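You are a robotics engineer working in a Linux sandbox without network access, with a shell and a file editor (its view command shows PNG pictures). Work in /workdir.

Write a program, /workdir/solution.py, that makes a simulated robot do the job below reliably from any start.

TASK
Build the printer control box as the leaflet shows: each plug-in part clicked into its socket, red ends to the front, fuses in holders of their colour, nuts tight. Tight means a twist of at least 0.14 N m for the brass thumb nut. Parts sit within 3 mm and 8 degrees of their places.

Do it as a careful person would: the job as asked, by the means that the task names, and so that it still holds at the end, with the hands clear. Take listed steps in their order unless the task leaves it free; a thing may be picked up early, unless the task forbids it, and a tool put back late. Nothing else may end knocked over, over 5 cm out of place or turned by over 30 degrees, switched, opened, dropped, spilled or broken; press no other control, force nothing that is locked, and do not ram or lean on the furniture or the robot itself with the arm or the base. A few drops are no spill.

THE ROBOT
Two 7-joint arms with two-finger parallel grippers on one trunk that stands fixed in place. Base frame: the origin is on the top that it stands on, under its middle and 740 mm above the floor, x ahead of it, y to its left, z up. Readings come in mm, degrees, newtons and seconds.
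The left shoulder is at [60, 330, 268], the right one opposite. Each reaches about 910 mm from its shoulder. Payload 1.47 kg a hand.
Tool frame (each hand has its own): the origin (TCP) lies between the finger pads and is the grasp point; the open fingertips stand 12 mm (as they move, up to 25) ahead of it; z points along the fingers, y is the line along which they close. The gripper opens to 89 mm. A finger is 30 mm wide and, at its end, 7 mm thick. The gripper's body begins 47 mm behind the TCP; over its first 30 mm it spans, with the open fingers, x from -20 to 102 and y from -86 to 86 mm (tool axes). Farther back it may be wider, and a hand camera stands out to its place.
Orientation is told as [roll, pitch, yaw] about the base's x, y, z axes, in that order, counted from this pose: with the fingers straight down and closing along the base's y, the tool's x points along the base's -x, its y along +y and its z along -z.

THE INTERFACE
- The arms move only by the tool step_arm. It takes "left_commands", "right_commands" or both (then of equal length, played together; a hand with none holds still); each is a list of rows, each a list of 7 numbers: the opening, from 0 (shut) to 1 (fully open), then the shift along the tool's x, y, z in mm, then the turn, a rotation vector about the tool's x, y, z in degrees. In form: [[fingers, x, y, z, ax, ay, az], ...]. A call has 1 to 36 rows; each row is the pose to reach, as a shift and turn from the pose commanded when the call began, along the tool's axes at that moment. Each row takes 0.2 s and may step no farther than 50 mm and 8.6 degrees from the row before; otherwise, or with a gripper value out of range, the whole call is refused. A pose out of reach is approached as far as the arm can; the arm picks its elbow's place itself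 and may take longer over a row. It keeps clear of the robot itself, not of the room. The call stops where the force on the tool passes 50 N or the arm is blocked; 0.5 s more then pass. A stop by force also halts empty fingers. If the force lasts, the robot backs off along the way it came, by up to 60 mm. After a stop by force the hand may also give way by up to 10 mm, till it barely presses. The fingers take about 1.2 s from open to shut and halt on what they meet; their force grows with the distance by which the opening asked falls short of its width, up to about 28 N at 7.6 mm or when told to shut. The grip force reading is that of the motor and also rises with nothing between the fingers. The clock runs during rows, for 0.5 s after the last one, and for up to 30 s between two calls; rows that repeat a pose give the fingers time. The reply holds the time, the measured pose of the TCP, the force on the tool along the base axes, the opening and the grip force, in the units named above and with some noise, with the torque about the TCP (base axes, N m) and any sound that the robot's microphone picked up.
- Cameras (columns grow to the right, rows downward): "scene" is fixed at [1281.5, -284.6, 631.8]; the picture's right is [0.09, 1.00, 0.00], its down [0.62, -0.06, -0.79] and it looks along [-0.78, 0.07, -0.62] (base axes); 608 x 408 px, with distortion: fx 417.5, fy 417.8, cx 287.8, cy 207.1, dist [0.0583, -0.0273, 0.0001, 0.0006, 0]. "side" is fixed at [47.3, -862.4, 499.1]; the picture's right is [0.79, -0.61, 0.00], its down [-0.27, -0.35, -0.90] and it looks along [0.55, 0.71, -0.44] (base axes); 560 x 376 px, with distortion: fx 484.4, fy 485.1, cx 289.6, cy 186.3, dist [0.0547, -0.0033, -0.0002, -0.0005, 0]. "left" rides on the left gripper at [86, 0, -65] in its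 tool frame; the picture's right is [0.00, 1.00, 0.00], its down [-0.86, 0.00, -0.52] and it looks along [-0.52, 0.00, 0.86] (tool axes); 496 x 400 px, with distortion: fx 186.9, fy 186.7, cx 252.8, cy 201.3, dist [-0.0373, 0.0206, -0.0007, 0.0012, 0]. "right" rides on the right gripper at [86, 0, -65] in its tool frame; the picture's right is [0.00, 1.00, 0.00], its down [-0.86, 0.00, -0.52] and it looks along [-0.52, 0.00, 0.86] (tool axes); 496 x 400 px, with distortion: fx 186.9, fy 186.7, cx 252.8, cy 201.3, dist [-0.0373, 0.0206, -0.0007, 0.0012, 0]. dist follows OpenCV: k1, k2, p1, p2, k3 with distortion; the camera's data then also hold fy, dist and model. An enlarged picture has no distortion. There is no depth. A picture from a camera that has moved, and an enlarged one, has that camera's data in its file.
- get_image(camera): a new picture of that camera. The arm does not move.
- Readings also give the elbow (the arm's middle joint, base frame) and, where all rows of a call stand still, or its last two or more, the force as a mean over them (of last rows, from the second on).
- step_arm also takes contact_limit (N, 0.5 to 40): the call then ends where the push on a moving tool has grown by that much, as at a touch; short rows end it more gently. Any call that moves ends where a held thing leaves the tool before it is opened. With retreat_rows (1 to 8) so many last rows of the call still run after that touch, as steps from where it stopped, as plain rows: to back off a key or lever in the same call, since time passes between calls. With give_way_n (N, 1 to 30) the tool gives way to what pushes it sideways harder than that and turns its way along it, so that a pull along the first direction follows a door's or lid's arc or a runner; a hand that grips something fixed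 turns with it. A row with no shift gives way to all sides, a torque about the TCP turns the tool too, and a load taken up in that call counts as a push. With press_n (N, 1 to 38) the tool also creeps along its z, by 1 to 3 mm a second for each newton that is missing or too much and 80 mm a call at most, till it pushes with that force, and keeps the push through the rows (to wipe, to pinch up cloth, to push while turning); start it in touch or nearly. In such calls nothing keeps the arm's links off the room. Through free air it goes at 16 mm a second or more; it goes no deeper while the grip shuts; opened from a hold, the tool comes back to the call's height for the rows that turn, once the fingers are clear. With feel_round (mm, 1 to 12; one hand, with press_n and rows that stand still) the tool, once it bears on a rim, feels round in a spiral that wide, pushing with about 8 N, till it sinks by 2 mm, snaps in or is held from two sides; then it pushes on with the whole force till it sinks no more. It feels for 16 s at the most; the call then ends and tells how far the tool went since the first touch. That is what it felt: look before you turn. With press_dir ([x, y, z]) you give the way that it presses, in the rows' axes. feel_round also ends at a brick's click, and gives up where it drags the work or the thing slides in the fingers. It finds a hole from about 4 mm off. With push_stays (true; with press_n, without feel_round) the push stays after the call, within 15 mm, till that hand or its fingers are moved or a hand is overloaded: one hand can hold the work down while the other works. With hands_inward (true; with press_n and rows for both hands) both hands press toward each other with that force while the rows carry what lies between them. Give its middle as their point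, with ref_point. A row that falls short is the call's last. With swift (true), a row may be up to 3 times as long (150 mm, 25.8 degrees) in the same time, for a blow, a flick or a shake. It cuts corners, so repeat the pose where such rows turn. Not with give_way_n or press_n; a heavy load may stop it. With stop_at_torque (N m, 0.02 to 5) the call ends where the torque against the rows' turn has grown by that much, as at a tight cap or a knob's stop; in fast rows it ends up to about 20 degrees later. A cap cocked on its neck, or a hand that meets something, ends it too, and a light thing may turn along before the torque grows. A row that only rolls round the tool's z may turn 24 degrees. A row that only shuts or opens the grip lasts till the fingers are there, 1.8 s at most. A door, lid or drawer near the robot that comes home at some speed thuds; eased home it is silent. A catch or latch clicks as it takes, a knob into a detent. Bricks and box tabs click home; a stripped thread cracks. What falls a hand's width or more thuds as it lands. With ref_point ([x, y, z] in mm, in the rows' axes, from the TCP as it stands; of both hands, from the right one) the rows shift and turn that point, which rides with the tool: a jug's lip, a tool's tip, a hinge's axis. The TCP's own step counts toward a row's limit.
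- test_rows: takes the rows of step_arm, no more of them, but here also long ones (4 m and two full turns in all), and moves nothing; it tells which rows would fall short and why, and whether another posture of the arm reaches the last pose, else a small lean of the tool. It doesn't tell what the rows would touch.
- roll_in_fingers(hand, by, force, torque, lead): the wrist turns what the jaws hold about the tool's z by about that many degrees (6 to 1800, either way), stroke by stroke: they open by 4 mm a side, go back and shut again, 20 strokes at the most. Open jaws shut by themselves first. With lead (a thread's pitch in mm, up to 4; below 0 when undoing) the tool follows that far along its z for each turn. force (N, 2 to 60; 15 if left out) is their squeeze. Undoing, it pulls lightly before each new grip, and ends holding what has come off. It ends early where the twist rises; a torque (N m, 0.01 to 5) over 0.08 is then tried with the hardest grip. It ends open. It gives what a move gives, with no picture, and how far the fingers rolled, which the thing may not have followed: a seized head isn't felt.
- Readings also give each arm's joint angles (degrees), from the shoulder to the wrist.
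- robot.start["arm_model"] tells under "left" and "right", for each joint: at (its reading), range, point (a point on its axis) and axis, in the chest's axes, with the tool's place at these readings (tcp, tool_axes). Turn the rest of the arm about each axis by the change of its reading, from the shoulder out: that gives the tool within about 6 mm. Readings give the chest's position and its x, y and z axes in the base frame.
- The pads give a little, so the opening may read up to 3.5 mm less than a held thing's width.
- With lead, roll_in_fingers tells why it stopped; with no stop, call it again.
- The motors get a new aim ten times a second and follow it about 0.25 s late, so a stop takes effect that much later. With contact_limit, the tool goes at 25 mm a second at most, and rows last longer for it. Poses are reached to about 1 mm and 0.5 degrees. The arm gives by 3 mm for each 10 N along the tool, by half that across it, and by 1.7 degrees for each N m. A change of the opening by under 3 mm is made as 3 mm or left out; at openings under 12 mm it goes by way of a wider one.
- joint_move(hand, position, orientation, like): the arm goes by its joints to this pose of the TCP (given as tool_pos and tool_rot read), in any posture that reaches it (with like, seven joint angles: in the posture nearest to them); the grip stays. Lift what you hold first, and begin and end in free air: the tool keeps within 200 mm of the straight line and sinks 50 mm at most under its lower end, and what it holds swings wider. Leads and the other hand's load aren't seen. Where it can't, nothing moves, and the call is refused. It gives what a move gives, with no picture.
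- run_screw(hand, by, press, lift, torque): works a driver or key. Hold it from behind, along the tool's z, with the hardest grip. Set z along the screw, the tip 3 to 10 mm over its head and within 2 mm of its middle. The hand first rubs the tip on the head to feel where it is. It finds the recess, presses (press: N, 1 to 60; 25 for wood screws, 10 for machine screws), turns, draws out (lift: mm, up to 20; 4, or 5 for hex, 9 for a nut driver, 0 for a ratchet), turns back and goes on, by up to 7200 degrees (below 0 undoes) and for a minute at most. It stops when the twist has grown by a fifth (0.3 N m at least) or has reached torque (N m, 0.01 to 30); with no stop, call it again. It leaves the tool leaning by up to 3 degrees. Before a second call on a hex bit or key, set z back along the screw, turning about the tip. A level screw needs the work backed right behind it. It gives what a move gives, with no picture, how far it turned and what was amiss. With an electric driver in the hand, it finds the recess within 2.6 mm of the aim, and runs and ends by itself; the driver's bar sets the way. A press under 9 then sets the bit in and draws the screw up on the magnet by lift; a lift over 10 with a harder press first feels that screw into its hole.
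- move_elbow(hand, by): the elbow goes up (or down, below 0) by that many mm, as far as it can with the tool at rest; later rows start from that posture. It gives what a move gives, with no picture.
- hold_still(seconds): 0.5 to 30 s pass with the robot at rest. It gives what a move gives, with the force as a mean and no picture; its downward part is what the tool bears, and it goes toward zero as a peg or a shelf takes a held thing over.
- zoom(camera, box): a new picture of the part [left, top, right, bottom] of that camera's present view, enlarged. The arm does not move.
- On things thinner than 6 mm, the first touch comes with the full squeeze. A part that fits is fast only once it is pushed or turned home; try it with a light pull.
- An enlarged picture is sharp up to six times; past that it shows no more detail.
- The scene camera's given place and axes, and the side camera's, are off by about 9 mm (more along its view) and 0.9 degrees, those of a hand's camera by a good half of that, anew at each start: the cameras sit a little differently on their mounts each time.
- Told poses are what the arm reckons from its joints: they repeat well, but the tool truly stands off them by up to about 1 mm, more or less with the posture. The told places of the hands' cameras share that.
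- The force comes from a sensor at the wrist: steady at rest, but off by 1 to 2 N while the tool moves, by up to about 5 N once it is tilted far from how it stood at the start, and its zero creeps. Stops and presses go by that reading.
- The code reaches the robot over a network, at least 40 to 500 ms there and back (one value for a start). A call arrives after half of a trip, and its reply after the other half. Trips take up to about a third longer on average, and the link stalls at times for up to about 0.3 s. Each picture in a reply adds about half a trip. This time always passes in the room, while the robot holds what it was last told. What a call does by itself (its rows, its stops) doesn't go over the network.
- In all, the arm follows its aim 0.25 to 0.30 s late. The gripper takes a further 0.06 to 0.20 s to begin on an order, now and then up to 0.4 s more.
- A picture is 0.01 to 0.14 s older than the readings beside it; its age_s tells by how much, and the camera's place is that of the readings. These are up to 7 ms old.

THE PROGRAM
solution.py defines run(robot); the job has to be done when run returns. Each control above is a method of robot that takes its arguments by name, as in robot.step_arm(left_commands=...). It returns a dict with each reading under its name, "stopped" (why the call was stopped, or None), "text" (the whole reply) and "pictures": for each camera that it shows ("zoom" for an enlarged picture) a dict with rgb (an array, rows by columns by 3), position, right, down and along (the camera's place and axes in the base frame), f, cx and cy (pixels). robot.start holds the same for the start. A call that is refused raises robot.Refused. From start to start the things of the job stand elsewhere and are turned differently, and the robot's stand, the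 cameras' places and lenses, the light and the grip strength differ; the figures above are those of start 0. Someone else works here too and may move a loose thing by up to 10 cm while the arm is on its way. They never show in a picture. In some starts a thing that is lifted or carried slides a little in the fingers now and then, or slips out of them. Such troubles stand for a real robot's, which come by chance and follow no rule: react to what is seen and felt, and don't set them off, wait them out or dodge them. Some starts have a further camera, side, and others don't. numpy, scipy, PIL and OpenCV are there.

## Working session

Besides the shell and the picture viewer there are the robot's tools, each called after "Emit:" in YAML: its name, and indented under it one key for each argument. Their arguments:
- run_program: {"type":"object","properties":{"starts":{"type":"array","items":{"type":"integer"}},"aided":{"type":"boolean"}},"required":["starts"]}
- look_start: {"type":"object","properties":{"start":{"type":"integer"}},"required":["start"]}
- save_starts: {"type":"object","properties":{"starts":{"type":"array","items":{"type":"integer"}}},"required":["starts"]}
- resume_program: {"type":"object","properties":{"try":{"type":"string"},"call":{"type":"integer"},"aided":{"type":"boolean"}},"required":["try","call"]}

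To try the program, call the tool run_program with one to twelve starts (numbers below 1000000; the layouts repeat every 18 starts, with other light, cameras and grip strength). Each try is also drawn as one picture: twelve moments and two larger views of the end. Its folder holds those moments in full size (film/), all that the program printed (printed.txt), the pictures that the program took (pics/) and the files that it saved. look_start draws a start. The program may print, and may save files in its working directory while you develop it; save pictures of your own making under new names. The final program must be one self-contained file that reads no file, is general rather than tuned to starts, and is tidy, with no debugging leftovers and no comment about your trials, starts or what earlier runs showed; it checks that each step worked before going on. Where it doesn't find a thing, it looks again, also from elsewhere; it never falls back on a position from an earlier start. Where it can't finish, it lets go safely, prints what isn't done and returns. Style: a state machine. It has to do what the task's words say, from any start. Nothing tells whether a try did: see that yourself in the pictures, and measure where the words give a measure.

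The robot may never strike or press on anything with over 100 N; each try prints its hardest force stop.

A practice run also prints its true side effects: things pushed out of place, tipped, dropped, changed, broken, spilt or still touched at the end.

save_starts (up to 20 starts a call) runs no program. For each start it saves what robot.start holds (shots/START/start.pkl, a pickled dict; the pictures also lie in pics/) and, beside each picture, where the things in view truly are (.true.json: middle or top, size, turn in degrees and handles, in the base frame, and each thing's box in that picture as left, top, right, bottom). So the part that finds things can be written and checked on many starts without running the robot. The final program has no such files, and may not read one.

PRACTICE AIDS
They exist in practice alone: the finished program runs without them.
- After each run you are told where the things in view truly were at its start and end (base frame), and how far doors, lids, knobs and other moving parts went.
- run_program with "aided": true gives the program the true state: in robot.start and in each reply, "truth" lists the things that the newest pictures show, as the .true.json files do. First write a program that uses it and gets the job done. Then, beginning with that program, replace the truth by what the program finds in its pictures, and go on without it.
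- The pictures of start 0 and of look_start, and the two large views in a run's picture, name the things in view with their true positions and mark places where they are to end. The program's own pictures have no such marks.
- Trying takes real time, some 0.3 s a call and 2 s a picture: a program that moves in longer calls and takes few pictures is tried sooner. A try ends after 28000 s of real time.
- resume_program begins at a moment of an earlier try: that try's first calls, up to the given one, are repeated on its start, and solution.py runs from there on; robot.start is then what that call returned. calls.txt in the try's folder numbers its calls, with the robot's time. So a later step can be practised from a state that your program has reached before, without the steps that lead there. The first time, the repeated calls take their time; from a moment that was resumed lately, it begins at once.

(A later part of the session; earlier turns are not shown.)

```bash
cd /workdir && cat src/n_plan.py
```

```text
# ----------------------------------------------------------------------------
# Planning: a grasp that suits both where a part lies and where it is to go
# ----------------------------------------------------------------------------
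GAPS = ((5.0, 0.0), (3.2, 0.6), (2.2, 1.5))  # between pad and part while the hand is open, with their costs
RELEASE_GAP = 2.0
LEAST_OPENING = 12.5
HOVER = 32.0
LARGEST_DROP = 6.0  # of a part that is let go because the hand has met the board first
STRAINS = (5, 10, 40)  # what is asked of the arm, at first and at the most


def opening_for(width, gap):
    return min(max(width + 2 * gap, LEAST_OPENING), FULL_OPENING)


def way_out(tool):
    """Upward, in the plane of the pads."""
    return unit(EZ - tool[2, 1] * tool[:3, 1])


@dataclass(eq=False)
class Grasps:
    """All the ways to lay the pads on one handle with the tool turned one way; in the part's frame."""

    kind: Kind
    handle: Handle
    axes: np.ndarray

    @cached_property
    def tool(self):
        middle = (self.handle.low + self.handle.high) / 2
        return pose(middle - fingertip(self.handle.width) * self.axes[:, 2], self.axes)

    @cached_property
    def choices(self):
        """The tool's shifts at which the pads hold enough of the handle and nothing else of the part; their costs."""
        size, width = self.handle.high - self.handle.low, self.handle.width
        steps = [(np.arange(12) - 5.5) / 12 * side if k != self.handle.axis else (0,) for k, side in enumerate(size)]
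        face, whole = lattice(*steps) @ self.axes, np.prod(size) / width
        offsets = lattice([x for x in range(-19, 20) if abs(x) > 11 or x % 2 == 0], (0,), np.arange(-9, 12, 0.7))
        insets = np.minimum(PAD_HALF_WIDTH - np.abs(face[:, 0] - offsets[:, :1]), offsets[:, 2:] - face[:, 2])
        covered = ramp(insets, 0.3, 2.3)
        areas = covered.mean(1) * whole
        off_centre = np.abs(covered @ face[:, 0]) / np.maximum(covered.sum(1), 1)
        fingers = hand_boxes(width + 12, width + 0.9).grown((1.2, 0, 1.4)).at(self.tool)
        shifts = offsets @ self.axes.T
        good = (areas > 11) & (fingers.clearance(self.kind.boxes, shifts, 1.0) > 0)
        return shifts[good], (60 / np.maximum(areas, 1) + 0.1 * off_centre + 0.03 * np.abs(offsets[:, 0]))[good]


@cache
def grasps_of(kind):
    found = []
    for handle, angle, sign in itertools.product(kind.handles, range(0, 360, 5), SIGNS):
        across = sign * np.eye(3)[handle.axis]
        along = turn(across, angle) @ np.eye(3)[handle.axis - 1]
        found.append(Grasps(kind, handle, np.column_stack([np.cross(across, along), across, along])))
    return found


@dataclass
class Move:
    """One carry of a part, from its pose to a target pose."""

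    start: np.ndarray
    target: np.ndarray
    grasp: np.ndarray  # the tool in the part's frame
    width: float
    opening: float
    cost: float
    postures: tuple  # of the arm, at the start and at the target
    place: object = None  # the place that the part is fitted into; none where it is only set down


@dataclass
class Goal:
    """Poses, all with the same side up, in which a move may leave a part."""

    targets: np.ndarray
    costs: np.ndarray
    most_lean: float = 76.0
    place: object = None
    suits: object = field(default=lambda k: True)
    known: dict = field(default_factory=dict)  # postures and strains, by grasps


class Planner:
    def __init__(self, kinematics, bench, thing, most_strain=STRAINS[-1]):
        self.kinematics, self.bench, self.kind, self.most_strain = kinematics, bench, thing.kind, most_strain
        self.standing = Boxes.join([bench.standing([thing]), bench.beyond])

    def crowding(self, hand, tool, shifts):
        """The cost of having the hand at each shift from a pose; without end where it does not fit."""
        hand = hand.at(tool)
        costs = np.full(len(shifts), np.inf)
        above = hand.clearance(self.bench.floor, shifts, 3.0)
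        fits = above > 0.6
        if fits.any():
            room = hand.clearance(self.standing, shifts[fits], 7.0)
            costs[fits] = np.where(room > 1.0, 4 / np.maximum(room, 1) - 4 / 7 + 0.8 / above[fits], np.inf)
        return costs

    def arm_is_clear(self, joints):
        return links_are_clear(self.kinematics, joints, Boxes.join([self.standing, self.bench.floor]))

    def take_costs(self, grasps, gripped, lying):
        """For each choice of the grasps: the cost of taking the part where it lies, and the opening to do it with."""
        shifts, costs = grasps.choices
        tool, width, shifts = gripped @ grasps.tool, grasps.handle.width, shifts @ gripped[:3, :3].T
        spans = [np.abs(apply(inverse(tool) @ T, self.kind.shape.hull)[:, 1]).max() for T in (lying, gripped)]
        openings = np.array([opening_for(width, gap + max(spans[0] - spans[1], 0)) for gap, _ in GAPS]).round(1)
        each = np.full((len(GAPS), len(shifts)), np.inf)
        for k in reversed(range(len(GAPS))):
            each[k] = GAPS[k][1] + self.crowding(hand_boxes(openings[k], width, 6), tool, shifts)
            if each[k].min() == np.inf:
                break
        if each.min() < np.inf:
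            pinches_more = hand_boxes(width, 0).at(tool).clearance(self.standing, shifts, 1.0) < 0
            each += 6 * pinches_more
            fingers, part = hand_boxes(openings[0]).at(tool), self.kind.boxes.at(lying)
            for rise in (5, 12, 20):
                each[:, fingers.clearance(part, shifts + rise * way_out(tool), 1.0) < 0.6] = np.inf
        return costs + each.min(0), openings[each.argmin(0)]

    def release_costs(self, grasps, target):
        """For each choice of the grasps: the cost of letting the part go at a target."""
        hand = hand_boxes(grasps.handle.width + 2 * RELEASE_GAP, grasps.handle.width, 6)
        return self.crowding(hand, target @ grasps.tool, grasps.choices[0] @ target[:3, :3].T)

    def endings(self, goal, grasps, most_strain):
        """Index, posture and cost of each target of a goal to which the arm can bring the part with these grasps."""
        if grasps not in goal.known:
            samples = goal.targets[::1 if goal.place else 11]
            if len(grasps.choices[0]) and any(self.release_costs(grasps, target).min() < np.inf for target in samples):
                goal.known[grasps] = self.kinematics.take_up(goal.targets @ grasps.tool, 12.0)
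            else:
                goal.known[grasps] = None, goal.costs + np.inf
        postures, strains = goal.known[grasps]
        return [(k, postures[k], strains[k] + goal.costs[k]) for k in np.nonzero(strains < most_strain)[0]]

    def search(self, start, goals, skews=(np.eye(3),), foresight=False):
        """The cheapest move from the start pose to one of the goals.

        A skew is a turn that the shutting fingers give the part.
        In foresight any move will do, but it has to leave the arm some slack.
        """
        most_strain, options = self.most_strain * (0.7 if foresight else 1), []
        alongs = np.array([grasps.axes[:, 2] for grasps in grasps_of(self.kind)])
        for spin, skew, goal in itertools.product(self.kind.spins, skews, goals):
            T = self.kind.turned(start, start[:3, :3].T @ skew @ start[:3, :3] @ spin)
            ups = np.array([T[2, :3], goal.targets[0, 2, :3]])
            first_leans, last_leans = np.degrees(np.arccos(np.clip(-ups @ alongs.T, -1, 1)))
            costs = (first_leans / 33) ** 2 + 2 * last_leans / goal.most_lean + 3 * (last_leans / goal.most_lean) ** 4
            costs += angle_between(skew, np.eye(3)) / 5
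            allowed = (first_leans < 78) & (last_leans <= goal.most_lean + 1)
            options += [(costs[k], grasps_of(self.kind)[k], T, goal) for k in np.nonzero(allowed)[0]]
        options = [option for option in options if not foresight or self.endings(option[3], option[1], most_strain)]
        if not options:
            return None
        tools = np.array([T @ grasps.tool for _, grasps, T, _ in options])
        postures, strains = self.kinematics.take_up(tools, 9.0)
        for mishap in self.bench.mishaps:
            if distance(mishap, start) < self.kind.shape.radius + 30:
                shut_alike, point_alike = np.abs(np.sum(tools[:, :3, 1:3] * mishap[:3, 1:3], 1)).T > 0.92
                strains += shut_alike * (2 + 2.5 * point_alike)
        bases, moves = strains + [cost + grasps.handle.cost for cost, grasps, *_ in options], []
        for index in [index for index in np.argsort(bases) if strains[index] < most_strain]:
            (_, grasps, T, goal), base, posture = options[index], bases[index], postures[index]
            if len(moves) >= (1 if foresight else 5) or any(move.cost < base + 1 for move in moves):
                break
            endings = sorted((cost + 0.002 * np.abs(end - posture).max(), k, end)
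                             for k, end, cost in self.endings(goal, grasps, most_strain))
            if not endings or not self.arm_is_clear(posture):
                continue
            taking, openings = self.take_costs(grasps, T, start)
            suitable = (ending for ending in endings if taking.min() < np.inf and goal.suits(ending[1]))
            for cost, k, end in itertools.islice(suitable, 25):
                target = goal.targets[k]
                total = taking + self.release_costs(grasps, target)
                grasp = shifted(grasps.tool, grasps.choices[0][total.argmin()])
                fits = total.min() < np.inf and self.arm_is_clear(end)
                if fits and self.can_reach(T @ grasp, posture) and self.can_reach(target @ grasp, end):
                    moves.append(Move(T, target, grasp, grasps.handle.width, openings[total.argmin()],
                                      base + cost + total.min(), (posture, end), goal.place))
                    break
        return min(moves, key=lambda move: move.cost, default=None)

    def can_reach(self, tool, posture):
        outward = 6 * unit(tool[:3, 3] - self.kinematics.shoulder)
        goals = [shifted(tool, outward + rise * way_out(tool)) for rise in (0, HOVER)]
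        return self.kinematics.solve(goals, posture)[1].all()

    def fitted(self, place):
        targets = np.array([self.kind.turned(place.pose, axes) for axes in self.kind.symmetries])
        return [Goal(group, np.zeros(len(group)), place.joint.most_lean, place)
                for group in np.split(targets, len(self.kind.tops))]

    @cached_property
    def spots(self):
        """Free spots on the kit board to set the part down on, with their costs."""
        radius = self.kind.shape.radius
        inset = 0.6 * radius + 12
        xs, ys = (np.arange(low + inset, high - inset, 10.0) for low, high in BOARD.T)
        points = apply(self.bench.kit, lattice(xs, ys, (0,)))
        room = self.standing.distances(points + 3 * EZ).min(1) - radius
        reach = np.linalg.norm((points - self.kinematics.shoulder)[:, :2], axis=1)
        awkward = (np.maximum(np.abs(reach - 470) - 110, 0) / 70) ** 2
        near_edge = ramp(apply(self.bench.to_kit, points)[:, 1], -50, BOARD[0, 1])
        costs = np.where(room > 10, 40 / np.clip(room, 10, 50) + awkward + near_edge, np.inf)
        for mishap in self.bench.mishaps:
            costs += 3 * (np.linalg.norm((points - mishap[:3, 3])[:, :2], axis=1) < 45)
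        spots = []
        while costs.min() < 12 and len(spots) < 24:
            spots.append((points[costs.argmin()], costs.min()))
            costs = np.where(np.linalg.norm(points - spots[-1][0], axis=1) < 55, np.inf, costs)
        return spots

    def laid_down(self, ups, then=()):
        """For each side, the goal of lying on a free spot with that side up, one move away from a later goal."""
        if self.kind.name == "mainboard":
            return [Goal(self.bench.kit @ [pose(MAINBOARD_HOME)], np.zeros(1))]
        goals = []
        for up in ups if self.spots else ():
            targets, costs = [], []
            for (spot, cost), yaw in itertools.product(self.spots, range(0, 360, 20)):
                axes = turn(EZ, yaw) @ swing(up, EZ)
                heights = self.kind.shape.hull @ axes[2]
                targets.append(pose(spot - axes @ self.kind.shape.middle * (1, 1, 0) - heights.min() * EZ, axes))
                costs.append(cost + 0.5 * axes[:, 2] @ unit((spot - self.kinematics.shoulder) * (1, 1, 0)))
            goals.append(Goal(np.array(targets), np.array(costs) - min(costs)))
            if then:
                goals[-1].suits = cache(partial(self.leads_to, then, targets))
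        return goals

    def leads_to(self, goals, starts, k):
        return self.search(starts[k], goals, foresight=True)

    def put_back(self, move, grasp, joints):
        """The move, ended on a free spot instead: with the part lying as it lay, or else with the fingers upright."""
        hand = hand_boxes(move.opening, move.width)
        for goal in self.laid_down([move.start[2, :3], -grasp[:3, 2]]):
            tools = goal.targets @ grasp
            if hand.at(tools[0]).clearance(self.bench.floor)[0] < -LARGEST_DROP:
                continue
            ends, strains = self.kinematics.take_up(tools, 12.0)
            for k in np.argsort(goal.costs + strains + 0.01 * np.abs(ends - joints).max(1)):
                fits = strains[k] < np.inf and hand.at(tools[k]).clearance(self.standing)[0] > 4
                if fits and self.arm_is_clear(ends[k]):
                    return replace(move, target=goal.targets[k], postures=(joints, ends[k]), place=None)
        return replace(move, target=move.start, postures=move.postures[::-1], place=None)

    def elsewhere(self, start, then=()):
        """A move to a free spot that leaves the part lying much as it does; it may turn as the fingers shut."""
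        for side in sorted([*np.eye(3), *-np.eye(3)], key=lambda side: -side @ start[2, :3]):
            if side @ start[2, :3] <= 0.5:
                break
            up = self.kind.settled(side)
            flatten = swing(start[:3, :3] @ up, EZ)
            tilts = [np.eye(3)] + [flatten] * int(angle_between(flatten, np.eye(3)) > 6)
            skews = [turn(EZ, yaw) @ tilt for yaw in (0, -12, 12, -24, 24, -36, 36) for tilt in tilts]
            move = self.search(start, self.laid_down([up], () if side[2] < 0 else then), skews)
            if move:
                return move
        return None

    def plans(self, place, start):
        """Moves that bring the part nearer to its place, or none, in turn: the most direct first."""
        fitted = self.fitted(place)
        yield self.search(start, fitted)
        if "fuse" in self.kind.name and tilt_of(start) > 30:
            upright = [goal for holder in self.bench.free_holders() for goal in self.fitted(holder)]
        else:
            upright = self.laid_down(self.kind.tops, fitted)
        yield self.search(start, upright)
        yield self.search(start, self.laid_down(self.kind.sides, fitted + upright))
        yield self.elsewhere(start, fitted + upright)


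def next_move(kinematics, bench, thing, place):
    """A part's next move toward a place, or out of the way if it is not for that place.

    A detour is better than a contorted arm, but not a second detour.
    """
    planners = [Planner(kinematics, bench, thing, most_strain) for most_strain in STRAINS]
    if thing.kind is not place.kind:
        return next(filter(None, (planner.elsewhere(thing.pose) for planner in planners)), None)
    easy, hard, utmost = (planner.plans(place, thing.pose) for planner in planners)
    order = [easy, easy, hard, hard, easy, easy, hard, hard] if thing.staged else [easy] * 4 + [hard] * 4
    return next(filter(None, map(next, order + [utmost] * 4)), None)
```

```bash
cd /workdir && cat src/p_job.py src/o_hands.py
```

```text
# ----------------------------------------------------------------------------
# The job, as a state machine: each state does one step and returns the next
# ----------------------------------------------------------------------------
SURVEYS = ((250, 0), (175, 25), (215, -30), (160, -10))  # heights and spins of the hand
SEATED = 1.8  # the height over its seat up to which a part is taken to be on it
TOLERANCE = 3.0  # what the task allows, where fitting the part again has not brought it lower
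PATIENCE = 12  # setbacks that one place may have


class Job:
    def __init__(self, robot):
        self.robot = robot
        self.arms = [Arm(robot, side) for side in ("left", "right")]
        self.arm = self.bench = self.eyes = self.hands = None
        self.place = self.thing = self.move = None
        self.setbacks = Counter()  # by place and by part
        self.moves, self.refits = Counter(), Counter()  # by place
        self.attempt = None  # the tool's pose for which the hand is making, to take a part or to set it down
        self.surveys = itertools.cycle(SURVEYS)
        self.area = SEARCH_AREA  # where to search next
        self.bearings = []  # from which parts have been looked at
        self.doubted = None  # where the hand's camera last missed a part from above

    def run(self):
        state = self.find_box
        while state:
            try:
                state = state()
            except (Setback, ValueError, cv2.error) as setback:  # a picture that cannot be evaluated is a setback too
                print(f"{self.place.name if self.place else 'setting up'}: {setback}")
                self.setbacks.update({self.place, self.thing})
                state = partial(self.recover, setback) if self.setbacks[self.place] < PATIENCE else self.finish

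    def set_up(self, kit, correction):
        self.arm.correction, self.bench = correction, Bench(kit, [arm.kinematics.shoulder for arm in self.arms])
        self.eyes, self.hands = Eyes(self.arm, self.bench), Hands(self.arm, self.bench)

    def find_box(self):
        """Finds the box, gives the work to the arm in front of it and looks at it from all sides."""
        pictures, tries = self.robot.start["pictures"], self.setbacks[None]
        if tries:
            pictures = {name: self.robot.get_image(camera=name)["pictures"][name] for name in pictures}
        kit = guess_kit([View(picture) for picture in pictures.values()])
        self.arm, idle = sorted(self.arms, key=lambda arm: apply(inverse(kit), arm.kinematics.shoulder)[1])
        idle.fold_away()
        self.set_up(kit, np.eye(4))
        views = self.eyes.box_views(25 * (tries % 3))
        self.set_up(*fit_walls(views, *fit_outline(views, kit)))
        return partial(self.feel_box, views)

    def feel_box(self, views):
        """Touches the box's floor, as pictures tell its height only roughly."""
        floor = apply(self.bench.kit, BOX_FLOOR) + fingertip(0) * EZ
        tools = [pose(floor, turn(EZ, yaw) @ DOWN) for yaw in range(0, 360, 15)]
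        tool = tools[self.eyes.go_to_any([shifted(T, 75 * EZ) for T in tools], 0)]
        self.arm.set_opening(0)
        rise = self.arm.approach(tool, EZ, (18, 7, 1, -5, -9))
        self.hands.rise(80)
        if abs(rise) > 7:
            raise Setback("the box's floor is not where it was seen")
        return partial(self.calibrate, views, self.bench.kit[2, 3] + rise)

    def calibrate(self, views, level):
        """Looks over the whole table and calibrates the hand's camera on all pictures of the box."""
        survey = self.eyes.survey_views(SEARCH_AREA, *next(self.surveys))
        self.set_up(*fit_walls(views + survey, self.bench.kit, self.arm.correction, level))
        self.bench.ground = Ground(self.bench.kit, survey)
        return partial(self.take_stock, survey)

    def search(self):
        """Looks for the parts that are unaccounted for, each time from elsewhere."""
        area, self.area = self.area, SEARCH_AREA
        return partial(self.take_stock, self.eyes.survey_views(area, *next(self.surveys)))

    def take_stock(self, views):
        self.bench.discover(views)
        if not self.place and any(map(self.bench.lacking, KINDS.values())) and self.setbacks[None] < 2:
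            raise Setback("not all parts are in view")
        return self.choose

    def choose(self):
        """Takes up a place of the leaflet's next step, and a part for it; a large part goes into a cleared box."""
        self.place, self.thing = next((place for place in self.bench.places if not place.part), None), None
        if not self.place:
            return self.finish
        self.bench.update_plugs()
        strays = [thing for thing in self.bench.loose() if thing.kind.tumbles and self.bench.is_over_box(thing.middle)]
        if strays and not self.place.kind.tumbles:
            self.thing = strays[0]
            return self.inspect
        due = [place for place in self.bench.places if not place.part and place.step == self.place.step]
        ranks = {(place, thing): (min(distance(thing.pose, place.pose), 25), self.setbacks[thing] // 2,
                                  tilt_of(thing.pose) > 30, -thing.score)
                 for place in due for thing in self.bench.loose() if thing.kind is place.kind}
        if not ranks:
            raise Lost("no such part is in view")
        self.place, self.thing = min(ranks, key=ranks.get)
        return self.inspect

    def inspect(self, then=None):
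        """Looks closely at how the part lies."""
        thing, bench, views, guesses = self.thing, self.bench, [], [self.thing.pose]
        for leeway in (10, 30):
            views += self.eyes.close_views(thing, self.bearings, leeway + 12)
            bench.screen(views, [thing])
            floors = bench.floors(thing.kind, thing.middle, leeway)
            found, thing.score = search_pose(thing.kind, views, bench.ground, thing.middle, leeway, floors,
                                             guesses=guesses)
            guesses.append(found)
            if thing.score > FOUND + 0.2:
                break
        twins = [twin for twin in bench.of_kind(thing.kind) if twin is not thing]
        if thing.score < FOUND or any(distance(found, twin.pose) < 8 for twin in twins):
            bench.mistaken.append(thing)
            raise Lost("the part is not where it was seen")
        thing.pose = bench.at_rest(thing.kind, found) if thing.staged else found
        return then or self.plan

    def plan(self):
        """Works out the part's next move; a neighbour that is in the way is moved first."""
        thing = self.thing
        if self.moves[self.place] >= 4 + 3 * self.setbacks[self.place]:
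            self.bench.mishaps.clear()
            raise Setback("the part has been moved often and is not fitted yet")
        self.moves[self.place] += 1
        self.move = next_move(self.arm.kinematics, self.bench, thing, self.place)
        if self.move:
            return self.reach
        if self.bench.is_trapped(thing) and self.setbacks[thing]:
            board = self.bench.places[0]
            self.thing, board.part = board.part, None
            return self.inspect
        gaps = {other: other.boxes.clearance(thing.boxes, enough=60.0)[0]
                for other in self.bench.loose() if other is not thing}
        neighbours = [other for other in gaps if gaps[other] < 60 and self.setbacks[other] < self.setbacks[thing]]
        if not neighbours:
            raise Setback("no grasp reaches the part")
        self.thing = min(neighbours, key=gaps.get)
        self.setbacks.update({self.place, self.thing})
        return self.inspect

    def reach(self):
        """Brings the open fingers over the part and makes sure that it is still there."""
        thing, move, tool = self.thing, self.move, self.move.start @ self.move.grasp
        self.attempt, as_gripped = tool, inverse(thing.pose) @ move.start
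        self.arm.set_opening(move.opening)
        self.arm.travel(shifted(tool, HOVER * way_out(tool)), self.bench.obstacles(), move.postures[0])
        confirmed = self.doubted is not None and np.linalg.norm(self.doubted - thing.middle) < 3
        if not self.hands.refind(thing) and not confirmed:
            self.doubted = thing.middle
            raise Setback("the part is not seen under the hand")
        thing.pose = thing.pose @ as_gripped
        return self.grip

    def grip(self):
        self.hands.grip(self.thing, self.move)
        self.arm.clicked = False
        in_place = self.move.place is self.place and self.place.has(self.thing, self.place.joint.inside)
        if not in_place:
            self.hands.lift()
        self.attempt = None
        return self.seat if in_place else self.insert if self.move.place else self.set_down

    def set_down(self):
        self.attempt = self.move.target @ self.move.grasp
        self.hands.carry(self.move, 25)
        if self.arm.approach(self.move.target @ self.hands.grasp, EZ, (3, -6), 2.5) > 12:
            raise Setback("the part met something above the board")
        self.attempt, self.thing.staged = None, True
        self.hands.let_go()
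        self.hands.rise()
        return self.inspect if self.thing.kind is self.place.kind else self.choose

    def put_back(self):
        self.hands.rise(20)
        planner = Planner(self.arm.kinematics, self.bench, self.thing)
        self.move = planner.put_back(self.move, self.hands.grasp, self.arm.joints)
        return self.set_down()

    def insert(self):
        place = self.move.place
        self.hands.carry(self.move, place.joint.mouth + 12)
        for _ in range(3):
            if self.hands.insert(place):
                return self.seat
            self.arm.shift(14 * EZ, stride=3)
            self.hands.study_hold()
        raise Setback("the part does not find its way in")

    def seat(self):
        """Presses the held part onto its seat, or screws it down, and lets go."""
        place = self.move.place
        self.hands.push(place.joint.forces[1:2])
        if place.joint.fit == "thread":
            self.hands.tighten(place.seat_for(self.thing))
        self.hands.let_go()
        self.hands.rise()
        if place is not self.place:
            return self.inspect
        return self.push_home if place.joint.forces and not self.arm.clicked else self.verify

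    def push_home(self):
        self.hands.push_home(self.thing.kind, self.place.seat_for(self.thing), self.place.joint.forces[2:])
        return self.verify

    def verify(self):
        """A part counts as fitted once it was heard to click in, or is seen on its seat."""
        thing, place = self.thing, self.place
        thing.pose = place.seat_for(thing)
        if place.joint.fit == "snap":
            if self.arm.clicked:
                return self.tick_off
            if self.setbacks[place] < 2:
                raise Setback("the part did not click")
        self.arm.set_opening(max(self.arm.opening, 44))
        if self.hands.refind(thing, (0.7, 0.7, 3), (3, 3, 3)) and place.has(thing, SEATED):
            return self.tick_off
        return partial(self.inspect, self.tick_off)

    def tick_off(self):
        if not self.place.has(self.thing, SEATED if self.refits[self.place] < 2 else TOLERANCE):
            self.refits[self.place] += 1
            raise Setback("the part is not on its seat")
        self.place.part, self.thing.pose = self.thing, self.place.seat_for(self.thing)
        return self.choose

    def recover(self, setback):
        """Puts down what the hand holds, or searches for what has gone astray."""
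        if not (self.bench and self.bench.ground):
            return self.find_box
        if self.attempt is not None:
            self.bench.mishaps.append(self.attempt)
            self.attempt = None
        if self.hands.held and self.hands.holds():
            return self.put_back
        trail = [self.thing.middle] if self.thing and isinstance(setback, Lost) else []
        if self.hands.held:
            trail = [self.move.start[:3, 3], self.arm.tool[:3, 3]]
            self.hands.let_go()
        if self.arm.bulk().at(self.arm.tool).clearance(self.bench.obstacles())[0] < 12:
            self.hands.rise()
        if trail:
            self.bench.things.remove(self.thing)
            self.thing, trail = None, apply(self.bench.to_kit, trail)[:, :2]
            self.area = np.clip([trail.min(0) - 135, trail.max(0) + 135], *SEARCH_AREA)
        return self.choose if self.thing else self.search

    def finish(self):
        """Lets go, takes the hand clear and tells what is not done."""
        if self.hands:
            with suppress(Setback):
                if self.hands.held and self.hands.holds():
                    self.put_back()
            with suppress(Setback):
                if self.hands.held:
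                    self.arm.shift(-200 * EZ, stride=4, contact_limit=3)
                    self.hands.let_go()
                self.hands.rise()
                self.arm.line(self.arm.raised(self.arm.aim, self.bench.kit[2, 3] + 220))
        undone = [place.name for place in (self.bench.places if self.bench else leaflet_places(None)) if not place.part]
        print(f"Not done: {', '.join(undone)}." if undone else "The control box is built.")


def run(robot):
    Job(robot).run()
# ----------------------------------------------------------------------------
# Handling: taking a part, setting it down, fitting it and pushing it home
# ----------------------------------------------------------------------------
WORLD = np.eye(4)
SPIRAL = np.array([min(k / 12, 1, (22 - k) / 3) * turn(EZ, 45 * k) @ EX for k in range(1, 23)])  # out and back in
SLIDES = lattice((0,), (0,), (-1.5, -3, -5, -8))
TILTS = (0, -8, 8, -18, 18)
THREAD_LEAD = 0.8
NUT_TORQUE = 0.22  # N m; tight is 0.14


class Hands:
    def __init__(self, arm, bench):
        self.arm, self.bench = arm, bench
        self.held = None  # the part between the fingers
        self.grasp = None  # the tool in its frame
        self.width = 0.0

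    def rise(self, by=HOVER):
        self.arm.shift(by * way_out(self.arm.aim), stride=10)

    def refind(self, thing, shifts=(3, 3, 0.3), turns=(1, 1, 3)):
        """Moves a part to where one more picture shows it; whether it does."""
        view = self.arm.look(thing.corners, 10)
        self.bench.screen([view], [thing])
        prior = doubts(thing.pose, WORLD, shifts, turns)
        found, edges = fit_edges(thing.kind.shape, thing.pose, [view], (8,) + REACHES, prior, thing.pose)
        thing.score = edges + 0.5 * Clues(view, self.bench.ground, thing.kind, thing.middle, 0).colour_score(found)
        if edges < 0.22 or thing.score < FOUND - 0.1:
            return False
        thing.pose = found
        return True

    def refind_host(self, place):
        host = place.carrier
        view = self.arm.look(host.corners, 4)
        others = [thing.boxes.grown(0.5) for thing in self.bench.things if thing is not host]
        view.screens = Boxes.join([view.hand.grown(1), *others] + [self.bench.box.boxes] * (host is not self.bench.box))
        prior = doubts(host.pose, WORLD, (2, 2, 0.4), (0.1, 0.1, 1))
        starts = [shifted(host.pose, 1.2 * way) for way in (0 * EX, EX, -EX, EY, -EY)]
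        found, host.score = best_fit(fit_edges(host.kind.shape, T, [view], REACHES, prior, host.pose) for T in starts)
        if host.score > 0.3:
            host.pose = found

    def grip(self, thing, move):
        arm, tool = self.arm, thing.pose @ move.grasp
        out, tips = way_out(tool), apply(tool, fingertip(move.opening) * EZ)
        top = np.max((thing.corners - tips) @ out) + PAD_HALF_WIDTH * abs(tool[2, 0])
        grazing = hand_boxes(move.opening, move.width).at(tool).clearance(self.bench.floor, -1.5 * out[None])[0] < 0
        short = arm.approach(tool, out, (np.clip(top + 2, 7, HOVER - 4), 3, -2.5 * grazing))
        if short > 3:
            raise Setback(f"the fingers met something {short:.0f} mm above their grasp")
        if arm.stopped:
            arm.shift((0.7 + fingertip(max(move.width, 18)) - fingertip(max(move.opening, 18))) * out)
        arm.set_opening(0)
        self.held, self.width = thing, move.width
        self.bench.handled.add(thing.kind)
        self.grasp = move.grasp @ pose(apply(inverse(tool), arm.tool[:3, 3]) * (1, 0, 1))
        if not self.holds():
            self.bench.mistaken.append(thing)
            raise Lost("the fingers shut on nothing")
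        if move.place and not self.holds_squarely():
            self.let_go()
            raise Setback("the fingers did not shut on the part as planned")

    def holds(self):
        return self.arm.width > 2

    def holds_squarely(self):
        return -3.5 < self.arm.width - self.width < 1.8

    def study_hold(self):
        """Measures how the part sits in the fingers; it may have slid down or tilted."""
        arm, thing = self.arm, self.held
        thing.pose = arm.tool @ inverse(self.grasp)
        if not self.holds():
            raise Lost("the part has slipped out of the fingers")
        view = arm.look(thing.corners, 7)
        expected, pads = view.tool @ inverse(self.grasp), view.tool @ pose((0, 0, fingertip(arm.width) - 4))

        def fit(T, sag, handicap):
            prior = doubts(T, view.tool, (2, 2, sag), (0.3, 8, 0.3))
            found, score = fit_edges(thing.kind.shape, T, [view], (8, 6) + REACHES, prior, T)
            return found, score - handicap

        tilted = [pads @ pose(axes=turn(EY, tilt)) @ inverse(pads) @ expected for tilt in TILTS]
        fits = [fit(shifted(T, slide), 3, 0.08) for slide in SLIDES for T in tilted]
        thing.pose, thing.score = best_fit(fits + [fit(expected, 0.3, 0)])
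        if thing.score > 0.2:
            self.grasp = inverse(thing.pose) @ view.tool
        arm.load = thing.kind.boxes.at(inverse(self.grasp)).grown(0 if thing.score > 0.2 else 10)

    def lift(self):
        """Lifts the part, and draws it away from the arm's own column if it lies close to that."""
        arm, start = self.arm, self.arm.aim
        outward = arm.outward(self.held.pose)
        close = np.linalg.norm(outward) < self.held.kind.shape.radius + 100
        arm.shift(6 * way_out(start), stride=3)
        arm.shift(HOVER * (way_out(start) + 0.6 * close * unit(outward)), stride=10)
        if self.holds() and not self.holds_squarely() and arm.force[2] < arm.idle_force[2] - 1.5:
            arm.line(start, stride=3, contact_limit=6)
            self.let_go()
            raise Setback("the fingers have caught hold of something heavier")
        self.study_hold()

    def carry(self, move, height):
        goal, obstacles = move.target @ self.grasp, self.bench.obstacles([self.held])
        if hand_boxes(self.arm.width).at(goal).clearance(obstacles)[0] < -LARGEST_DROP:
            raise Setback("the part has turned too far in the fingers")
        self.arm.travel(shifted(goal, height * EZ), obstacles, move.postures[1])
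        self.study_hold()

    def let_go(self):
        """Opens the fingers as far as there is room, up to 5 mm a side."""
        arm, others = self.arm, self.bench.standing([self.held])
        self.held.pose = arm.tool @ inverse(self.grasp)
        gaps = [gap for gap in (5, 4, 3) if hand_boxes(arm.width + 2 * gap).at(arm.tool).clearance(others)[0] > 1]
        self.held = arm.load = None
        if not arm.opening:
            arm.set_opening(opening_for(arm.width, max(gaps, default=RELEASE_GAP)))

    def insert(self, place):
        """Lowers the held part into a place; where it meets the rim, it is wiggled until it sinks in."""
        arm, joint = self.arm, place.joint
        if not self.holds_squarely() or self.held.score < 0.2:
            raise Setback("the part does not sit squarely in the fingers")
        self.refind_host(place)
        goal = place.seat_for(self.held) @ self.grasp
        rim = arm.approach(goal, EZ, (joint.mouth + 6, joint.mouth + 2, joint.mouth - 3, -4))

        def is_over(height):
            return self.holds() and not arm.clicked and arm.tool[2, 3] - goal[2, 3] > height

        for k, (force, radius) in enumerate(((3, 1.6), (4, 2.6))):
            if is_over(max(joint.inside, rim - 1.5)):
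                arm.press(force, goal[:3, 3] + radius * SPIRAL)
            if is_over(joint.inside):
                self.push(joint.forces[k:k + 1])
        if not self.holds():
            raise Lost("the part has slipped out of the fingers")
        return not is_over(joint.inside)

    def push(self, forces):
        """Pushes down harder and harder until a click is heard, and eases off."""
        self.arm.press(6)
        for force in forces:
            if not self.arm.clicked:
                self.arm.bear(force)
        self.arm.bear(1)

    def push_home(self, kind, seat, forces):
        """Pushes with shut fingers on the top of a part that stands over its seat."""
        arm, handle = self.arm, kind.handles[0]
        top = apply(seat, (*(handle.low + handle.high)[:2] / 2, handle.high[2]))
        tool = pose(top + fingertip(0) * EZ, swing(arm.aim[:3, 2], -EZ) @ arm.aim[:3, :3])
        arm.set_opening(0)
        if not -2.5 < arm.approach(tool, EZ, (13, 6, -3.5)) < 7:
            raise Setback("the fingertips did not meet the part's top where it should be")
        self.push(forces)
        self.rise()

    def tighten(self, seat):
        """Rolls the nut down its stud until the twist says that it is tight."""
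        arm, lowest = self.arm, (seat @ self.grasp)[2, 3]
        for _ in range(8):
            arm.call("roll_in_fingers", hand=arm.side, by=900, force=20, torque=NUT_TORQUE, lead=THREAD_LEAD)
            arm.aim, arm.opening, height = arm.tool, arm.width, arm.tool[2, 3] - lowest
            if not self.holds():
                raise Lost("the nut has come off its stud")
            if "rose to the torque asked for" in (arm.stopped or ""):
                return
            if height < -1:
                arm.shift(-height * EZ)
        raise Setback("the nut does not get tight")
```

```bash
cd /workdir && cat src/m_eyes.py src/d_models.py; grep -n "sides" src/*.py
```

```text
# ----------------------------------------------------------------------------
# Looking with the hand's camera
# ----------------------------------------------------------------------------
# (lean of the line of sight, tilt of the tool, cost)
STANCES = ((35, 0, 0), (42, 18, 8), (52, 38, 20), (62, 52, 35), (22, -12, 25), (68, 62, 60))
# (bearing from the arm's own, lean, tilt, distance)
CALIBRATION_VIEWS = ((-130, 25, 0, 230), (-70, 45, 30, 230), (-10, 15, -5, 200),
                     (20, 50, 40, 260), (70, 40, 15, 220), (130, 25, 0, 230))


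def angle_apart(a, b):
    return np.abs((np.asarray(a) - b + 180) % 360 - 180)


class Eyes:
    """Takes the hand's camera to where it sees what is asked for."""

    def __init__(self, arm, bench):
        self.arm, self.bench = arm, bench

    def go_to_any(self, goals, costs, suits=lambda goal: True):
        """Goes to the cheapest goal that the arm can take and opens the fingers out of the view; the goal's index."""
        obstacles, bulk = self.bench.obstacles(), hand_boxes(FULL_OPENING, 0)
        joints, strains = self.arm.kinematics.take_up(goals, 12.0)
        order = np.argsort(np.array(costs) + 5 * strains + 0.15 * np.abs(joints - self.arm.joints).max(1))
        fit = (k for k in order if strains[k] < np.inf and bulk.at(goals[k]).clearance(obstacles)[0] > 12
               and links_are_clear(self.arm.kinematics, joints[k], obstacles) and suits(goals[k]))
        for k in itertools.islice(fit, 5):
            try:
                self.arm.travel(goals[k], obstacles, joints[k])
                self.arm.set_opening(FULL_OPENING)
                return k
            except Setback:
                continue
        raise Setback("there is no place to look from")

    def stand_to_see(self, target, away, bearing_cost, stances=STANCES, without=()):
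        choices = list(itertools.product(range(0, 360, 15), stances))
        goals = []
        for bearing, (lean, tilt, _) in choices:
            axes = turn(EZ, bearing) @ turn(EY, -tilt) @ DOWN
            eye = target + away * turn(EZ, bearing) @ turn(EY, -lean) @ EZ
            goals.append(pose(eye - axes @ CAMERA_MOUNT[:3, 3], axes))
        screens, rim = self.bench.standing(without), target + lattice((-8, 8), (-8, 8), (0,))
        hidden = [screens.hides(rim, (goal @ CAMERA_MOUNT)[:3, 3]).mean() if without else 0 for goal in goals]
        costs = [bearing_cost(bearing) + stance[2] + 150 * share for (bearing, stance), share in zip(choices, hidden)]
        return choices[self.go_to_any(goals, costs)][0]

    def box_views(self, spin):
        kit, views = self.bench.kit, []
        outward = heading(kit[:3, 3] - self.arm.kinematics.shoulder) + spin
        for bearing, lean, tilt, away in CALIBRATION_VIEWS:
            stances = ((lean, tilt, 0), (25, 0, 30))
            self.stand_to_see(apply(kit, (0, 0, 20)), away, partial(angle_apart, outward + bearing), stances)
            views.append(self.arm.look(apply(kit, block("", 180, 110, (0, 55)).corners), 25))
        return views

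    def close_views(self, thing, bearings, border):
        """Two pictures of a part from sides other than the given bearings, which are added to."""
        radius, views = thing.kind.shape.radius, []

        def sameness(bearing):
            return sum(weight * max(80 - angle_apart(bearing, used), 0)
                       for used, weight in zip(bearings[::-1], (1.5, 0.6, 0.6)))

        for _ in range(2):
            bearings.append(self.stand_to_see(thing.middle, 145 + 0.6 * radius, sameness, without=[thing]))
            views.append(self.arm.look(thing.corners, border))
        return views

    def survey_views(self, area, height, spin):
        """Pictures of an area, tile by tile, from stations along the kit board, facing its back and then its front."""
        kit, views, size = self.bench.kit, [], area[1] - area[0]
        counts = np.ceil(size / (0.85 * height + 35))
        xs, ys = (low + (np.arange(count) + 0.5) * side / count for low, side, count in zip(area[0], size, counts))
        tiles = lattice(xs, ys, (0,))
        count = np.ceil(size[0] / (1.4 * height))
        stations = area[:, 0].mean() + 0.88 * size[0] * ((np.arange(count) + 0.5) / count - 0.5)
        shares = np.linspace(1, 0.4, 9)
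        for x, facing in [(x, 1) for x in stations] + [(x, -1) for x in stations[::-1]]:
            spot = np.array([x, 0.4 * area[:, 1].mean() - 35 * facing, 0])
            goals = [kit @ pose(share * spot + height * EZ, turn(EZ, 90 * facing + spin) @ DOWN) for share in shares]
            try:
                self.go_to_any(goals, -1000 * shares, lambda goal: np.linalg.norm(self.arm.outward(goal)) > 235)
            except Setback:
                continue
            views.append(self.arm.look(apply(kit, tiles), 200))
            for tile in tiles:
                if np.linalg.norm((apply(kit, tile) - views[-1].eye)[:2]) < height + 110:
                    views.append(self.arm.look(apply(kit, block("", *(size / counts + 6), (-12, 0)).corners + tile), 0))
        if not views:
            raise Setback("there is no place to look from")
        return views


# ----------------------------------------------------------------------------
# The kit: its parts, and their places as the leaflet shows them.
# Every part's frame has its origin under its foot, z up and -y to the front.
# ----------------------------------------------------------------------------
SIGNS = (-1, 1)
BOARD = np.array([(-370.0, -130.0), (370.0, 170.0)])  # the kit board's corners, from the box's middle
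BOARD_THICKNESS = 12.0
FUSE_HOLDERS = [(135, -66), (185, -66)]  # on the kit board
MAINBOARD_HOME = (-205, 105, 8)  # on its supports on the kit board
MAINBOARD_STAND = block("", (-273, -137), (59, 151), (0, 7))
BOX_FLOOR = (0, -22, 4)  # a bare spot on it
PCB_TOP = 1.6
PLUG_HEIGHT = 7.0
PINS = [(62, -40), (-62, -40), (-62, 40), (62, 28)]
STUDS = [(-79, 36), (79, -36)]
NOTCHES = [(-88.5, -12), (88.5, 12)]
SOCKETS = {"driver": [(x, 27) for x in (-46, -23, 0, 23, 46)], "relay": [(44, -3)], "wifi": [(-46, -3)],
           "terminal": [(x, -33) for x in (-43, -19, 5)], "yellow fuse": [(48, -31)], "red fuse": [(29, -31)]}


def plug(stuff, width, depth, keyed=False):
    corners = [(sx * (width / 2 - inset), sy * (depth / 2 - inset), z)
               for sx in SIGNS for sy in SIGNS for inset, z in ((0.7, 0), (0, 0.7), (0, PLUG_HEIGHT + 0.4))]
    key = [block(stuff, 2.6, (-depth / 2 - 1.8, -depth / 2), (0.6, PLUG_HEIGHT))] if keyed else []
    return [Solid(np.array(corners), stuff)] + key


def driver_solids():
    fins = [block("blue", (x - 0.7, x + 0.7), 12.9, (11.8, 21.7)) for x in np.linspace(-5.8, 5.8, 5)]
    board = [block("white", 15, (-7, 10.3), (7, 8.6)), block("red", 15, (-10.9, -7), (7, 9.1))]
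    return plug("black", 13, 18, True) + fins + board + [block("blue", 13, 12.9, (8.6, 11.8))]


def terminal_solids():
    screws = [rod("metal", (x, 0), 1.9, (20, 21.05)) for x in (-3.8, 3.8)]
    mouths = [block("black", (x - 2.6, x + 2.6), (-6.1, -5), (9.5, 14.5)) for x in (-3.8, 3.8)]
    return plug("green", 13, 9, True) + [block("green", 15, 12, (7, 21), 0.8)] + screws + mouths


def relay_solids():
    return plug("black", 16, 12) + [block("blue", 19, 15, (7, 22), 0.6)]


def wifi_solids():
    tracks = [block("brass", (x - 0.5, x + 0.5), 12, (8, 8.65)) for x in (-11, -9, -7)]
    return plug("black", 18, 11, True) + tracks + [
        block("purple", 24.8, 15.9, (7, 8.6)), block("metal", (-4.5, 11.5), 13, (8, 17.5), 0.5)]


def fuse_solids(colour):
    blades = [block("metal", 0.8, (y - 2.6, y + 2.6), (0, 7.5)) for y in (-4.6, 4.6)]
    return [block(colour, 5.5, 19, (6.8, 20), 0.8)] + blades


def grommet_solids():
    outline = [(1.85, 21.7), (6, 21.7), (6, 0), (3.2, 0), (1.85, 1.4)]
    flanges = [prism("black", 1, 23.6, [(sign * x, z) for x, z in outline]) for sign in SIGNS]
    eye = [rod("black", (0, 12.75), 5.65, 13.3, axis=0, sides=20), rod("black", (0, 12.75), 3.35, 13.5, axis=0)]
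    return flanges + eye + [block("black", 5, 15.4, (4.2, 21.7))]


def fan_solids():
    outline = [(sx * x, sy * y) for sx in SIGNS for sy in SIGNS for x, y in ((20, 18), (18, 20))]
    marks = [rod("metal", (16 * sx, 16 * sy), 1.4, (19, 20.05)) for sx in SIGNS for sy in SIGNS]
    return marks + [prism("black", 2, (0, 20), outline), rod("white", (0, 0), 7.7, (19, 20.2), sides=24),
                    rod("black", (0, 0), 18.4, (19, 20.1), sides=32)]


def guard_solids():
    bars = [[(sign * x, y) for x, y in ((-21, -19.4), (-19.4, -21), (21, 19.4), (19.4, 21))] for sign in SIGNS]
    rings = [[(radius + 0.95 * u) * turn(EZ, angle + 11.25 * v)[:2, 0] for u in SIGNS for v in SIGNS]
             for radius in (6.1, 11.6, 17.2) for angle in np.arange(0, 360, 22.5)]
    grille = [prism("yellow", 2, (6.5, 8.95), outline) for outline in bars + rings]
    return collar("yellow", (0, 0), (40.6, 40.6), 3.2, (9, 0), 0.8) + grille


def nut_solids():
    return [rod("brass", (0, 0), 9.6, (0, 12), sides=24), rod("black", (0, 0), 2.8, (-0.05, 12.05))]


def lid_solids():
    skirts = [block("grey", 173, sorted((52 * sign, 55 * sign)), (0, 30)) for sign in SIGNS]
    holes = [rod("hole", stud, 3.5, (32, 33.05)) for stud in STUDS] + [rod("hole", (0, 0), 17.5, (32, 33.05), sides=24)]
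    fan_seat = collar("grey", (0, 0), (40.6, 40.6), 3.1, (33, 43), 1.2)
    return [block("grey", 180, 110, (30, 33))] + skirts + holes + fan_seat


def mainboard_solids():
    zs = (PCB_TOP, PCB_TOP + 6)
    solids = [block("green", 136, 92, (0, PCB_TOP)), block("metal", 36, (-9, 3), (PCB_TOP, 5))]
    solids += [block("metal", (x - 1, x + 1), (-9, 3), (5, 21.6)) for x in np.linspace(-17, 17, 9)]
    solids += collar("blue", *SOCKETS["relay"], (16.6, 12.6), 2.1, zs, 0.8)
    solids += collar("purple", *SOCKETS["wifi"], (18.6, 11.6), 2.1, zs, 0.8, 4)
    for at in SOCKETS["driver"]:
        solids += collar("black", at, (13.6, 18.6), 2.1, zs, 0.8, 4, "red")
    for at in SOCKETS["terminal"]:
        solids += collar("green", at, (13.6, 9.6), 2.1, zs, 0.8, 4)
    for colour in ("yellow", "red"):
        solids += collar(colour, *SOCKETS[f"{colour} fuse"], (3.6, 15.1), 2.6, (PCB_TOP, PCB_TOP + 6.5), 1.0)
    for at in PINS:
        solids += [rod("brass", at, 4, (1, PCB_TOP + 0.04)), rod("hole", at, 2.35, (1, PCB_TOP + 0.08))]
    return solids


def box_walls():
    walls = []
    for sign in SIGNS:
        xs, notch = sorted((87 * sign, 90 * sign)), 12 * sign
        walls += [block("orange", 174, sorted((52 * sign, 55 * sign)), (0, 16)),
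                  block("orange", xs, (notch - 8, notch + 8), (0, 28))]
        for u in SIGNS:
            outline = [(55 * u, 0), (55 * u, 46), (notch + 10 * u, 46), (notch + 8 * u, 44), (notch + 8 * u, 0)]
            walls.append(prism("orange", 0, xs, outline))
        walls += [block("black", 195.2, sorted((55 * sign, 62.6 * sign)), (0, 3.9)),
                  block("black", sorted((90 * sign, 97.6 * sign)), 110, (0, 3.9))]
    for stud in STUDS:
        walls += [rod("orange", stud, 7, (4, 46)), rod("metal", stud, 2.5, (46, 61))]
    return walls + [block("orange", 174, 104, (0, 4))]


def fuse_holders():
    return [wall for at in FUSE_HOLDERS for wall in collar("black", at, (4, 15.4), 3, (0, 5.5), 0.8)]


def box_bosses():
    return ([rod("orange", at, 4.5, (4, 10)) for at in PINS + [(20, 0), (-20, 0), (62, 41)]]
            + [rod("orange", at, 1.9, (10, 16)) for at in PINS])


src/c_shapes.py:26:def rod(stuff, centre, radius, span, axis=2, sides=16):
src/c_shapes.py:27:    angles = np.arange(sides) * 2 * np.pi / sides
src/c_shapes.py:28:    radius *= 2 / (1 + np.cos(np.pi / sides))
src/d_models.py:58:    eye = [rod("black", (0, 12.75), 5.65, 13.3, axis=0, sides=20), rod("black", (0, 12.75), 3.35, 13.5, axis=0)]
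src/d_models.py:65:    return marks + [prism("black", 2, (0, 20), outline), rod("white", (0, 0), 7.7, (19, 20.2), sides=24),
src/d_models.py:66:                    rod("black", (0, 0), 18.4, (19, 20.1), sides=32)]
src/d_models.py:78:    return [rod("brass", (0, 0), 9.6, (0, 12), sides=24), rod("black", (0, 0), 2.8, (-0.05, 12.05))]
src/d_models.py:83:    holes = [rod("hole", stud, 3.5, (32, 33.05)) for stud in STUDS] + [rod("hole", (0, 0), 17.5, (32, 33.05), sides=24)]
src/g_kinds.py:27:                 symmetry=1, tumbles=True, bulk=None, reversible=False, sides="xy"):
src/g_kinds.py:36:        self.sides = [self.settled(sign * np.eye(3)["xy".index(axis)]) for axis in sides * tumbles for sign in SIGNS]
src/g_kinds.py:61:         symmetry=24, bulk=[block("", 21.6, 21.6, (0, 12))], reversible=True, sides=""),
src/g_kinds.py:64:         + handles("z", 13, 12.9, (0, 21.7), 1) + handles("x", 13, 18, (0.5, 7), 3), sides="x"),
src/g_kinds.py:73:         + handles("z", (-4.5, 9), 11, (0, 17.5), 1) + handles("x", 18, 11, (0.5, 7), 3), sides="y"),
src/h_search.py:17:        self.sides = sphere(220)
src/h_search.py:19:        for side in self.sides:
src/h_search.py:85:        side = np.argmax((self.view.eye - self.centre) @ axes @ aspects.sides.T, axis=1)
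src/j_arm.py:96:        """Pushes down gently, either sliding along a level path or giving way to all sides."""
src/m_eyes.py:59:        """Two pictures of a part from sides other than the given bearings, which are added to."""
src/n_plan.py:275:        yield self.search(start, self.laid_down(self.kind.sides, fitted + upright))
src/p_job.py:39:        """Finds the box, gives the work to the arm in front of it and looks at it from all sides."""
```

```bash
cd /workdir && cat dev/show.sh; ls runs | tail -15; grep -n "guard" runs/035_start722/printed.txt | cut -c1-260 | head -80
```

```text
#!/bin/bash
# show.sh RUN_start from to
awk -v a=$2 -v b=$3 '/^   #/{n=substr($1,2)+0} n>=a&&n<=b' /workdir/runs/$1/log.txt | grep -Ev "${4:-zzzz}" | sed -E 's/^ +//; s/ (step|join) / /; s/ [0-9]+s / /; s/ +/ /g' | cut -c1-${5:-170}
033_start5411
033_start5415
033_start5416
033_start5417
035_start720
035_start721
035_start722
035_start724
035_start727
035_start728
035_start729
035_start730
035_start733
035_start735
035_start736
```

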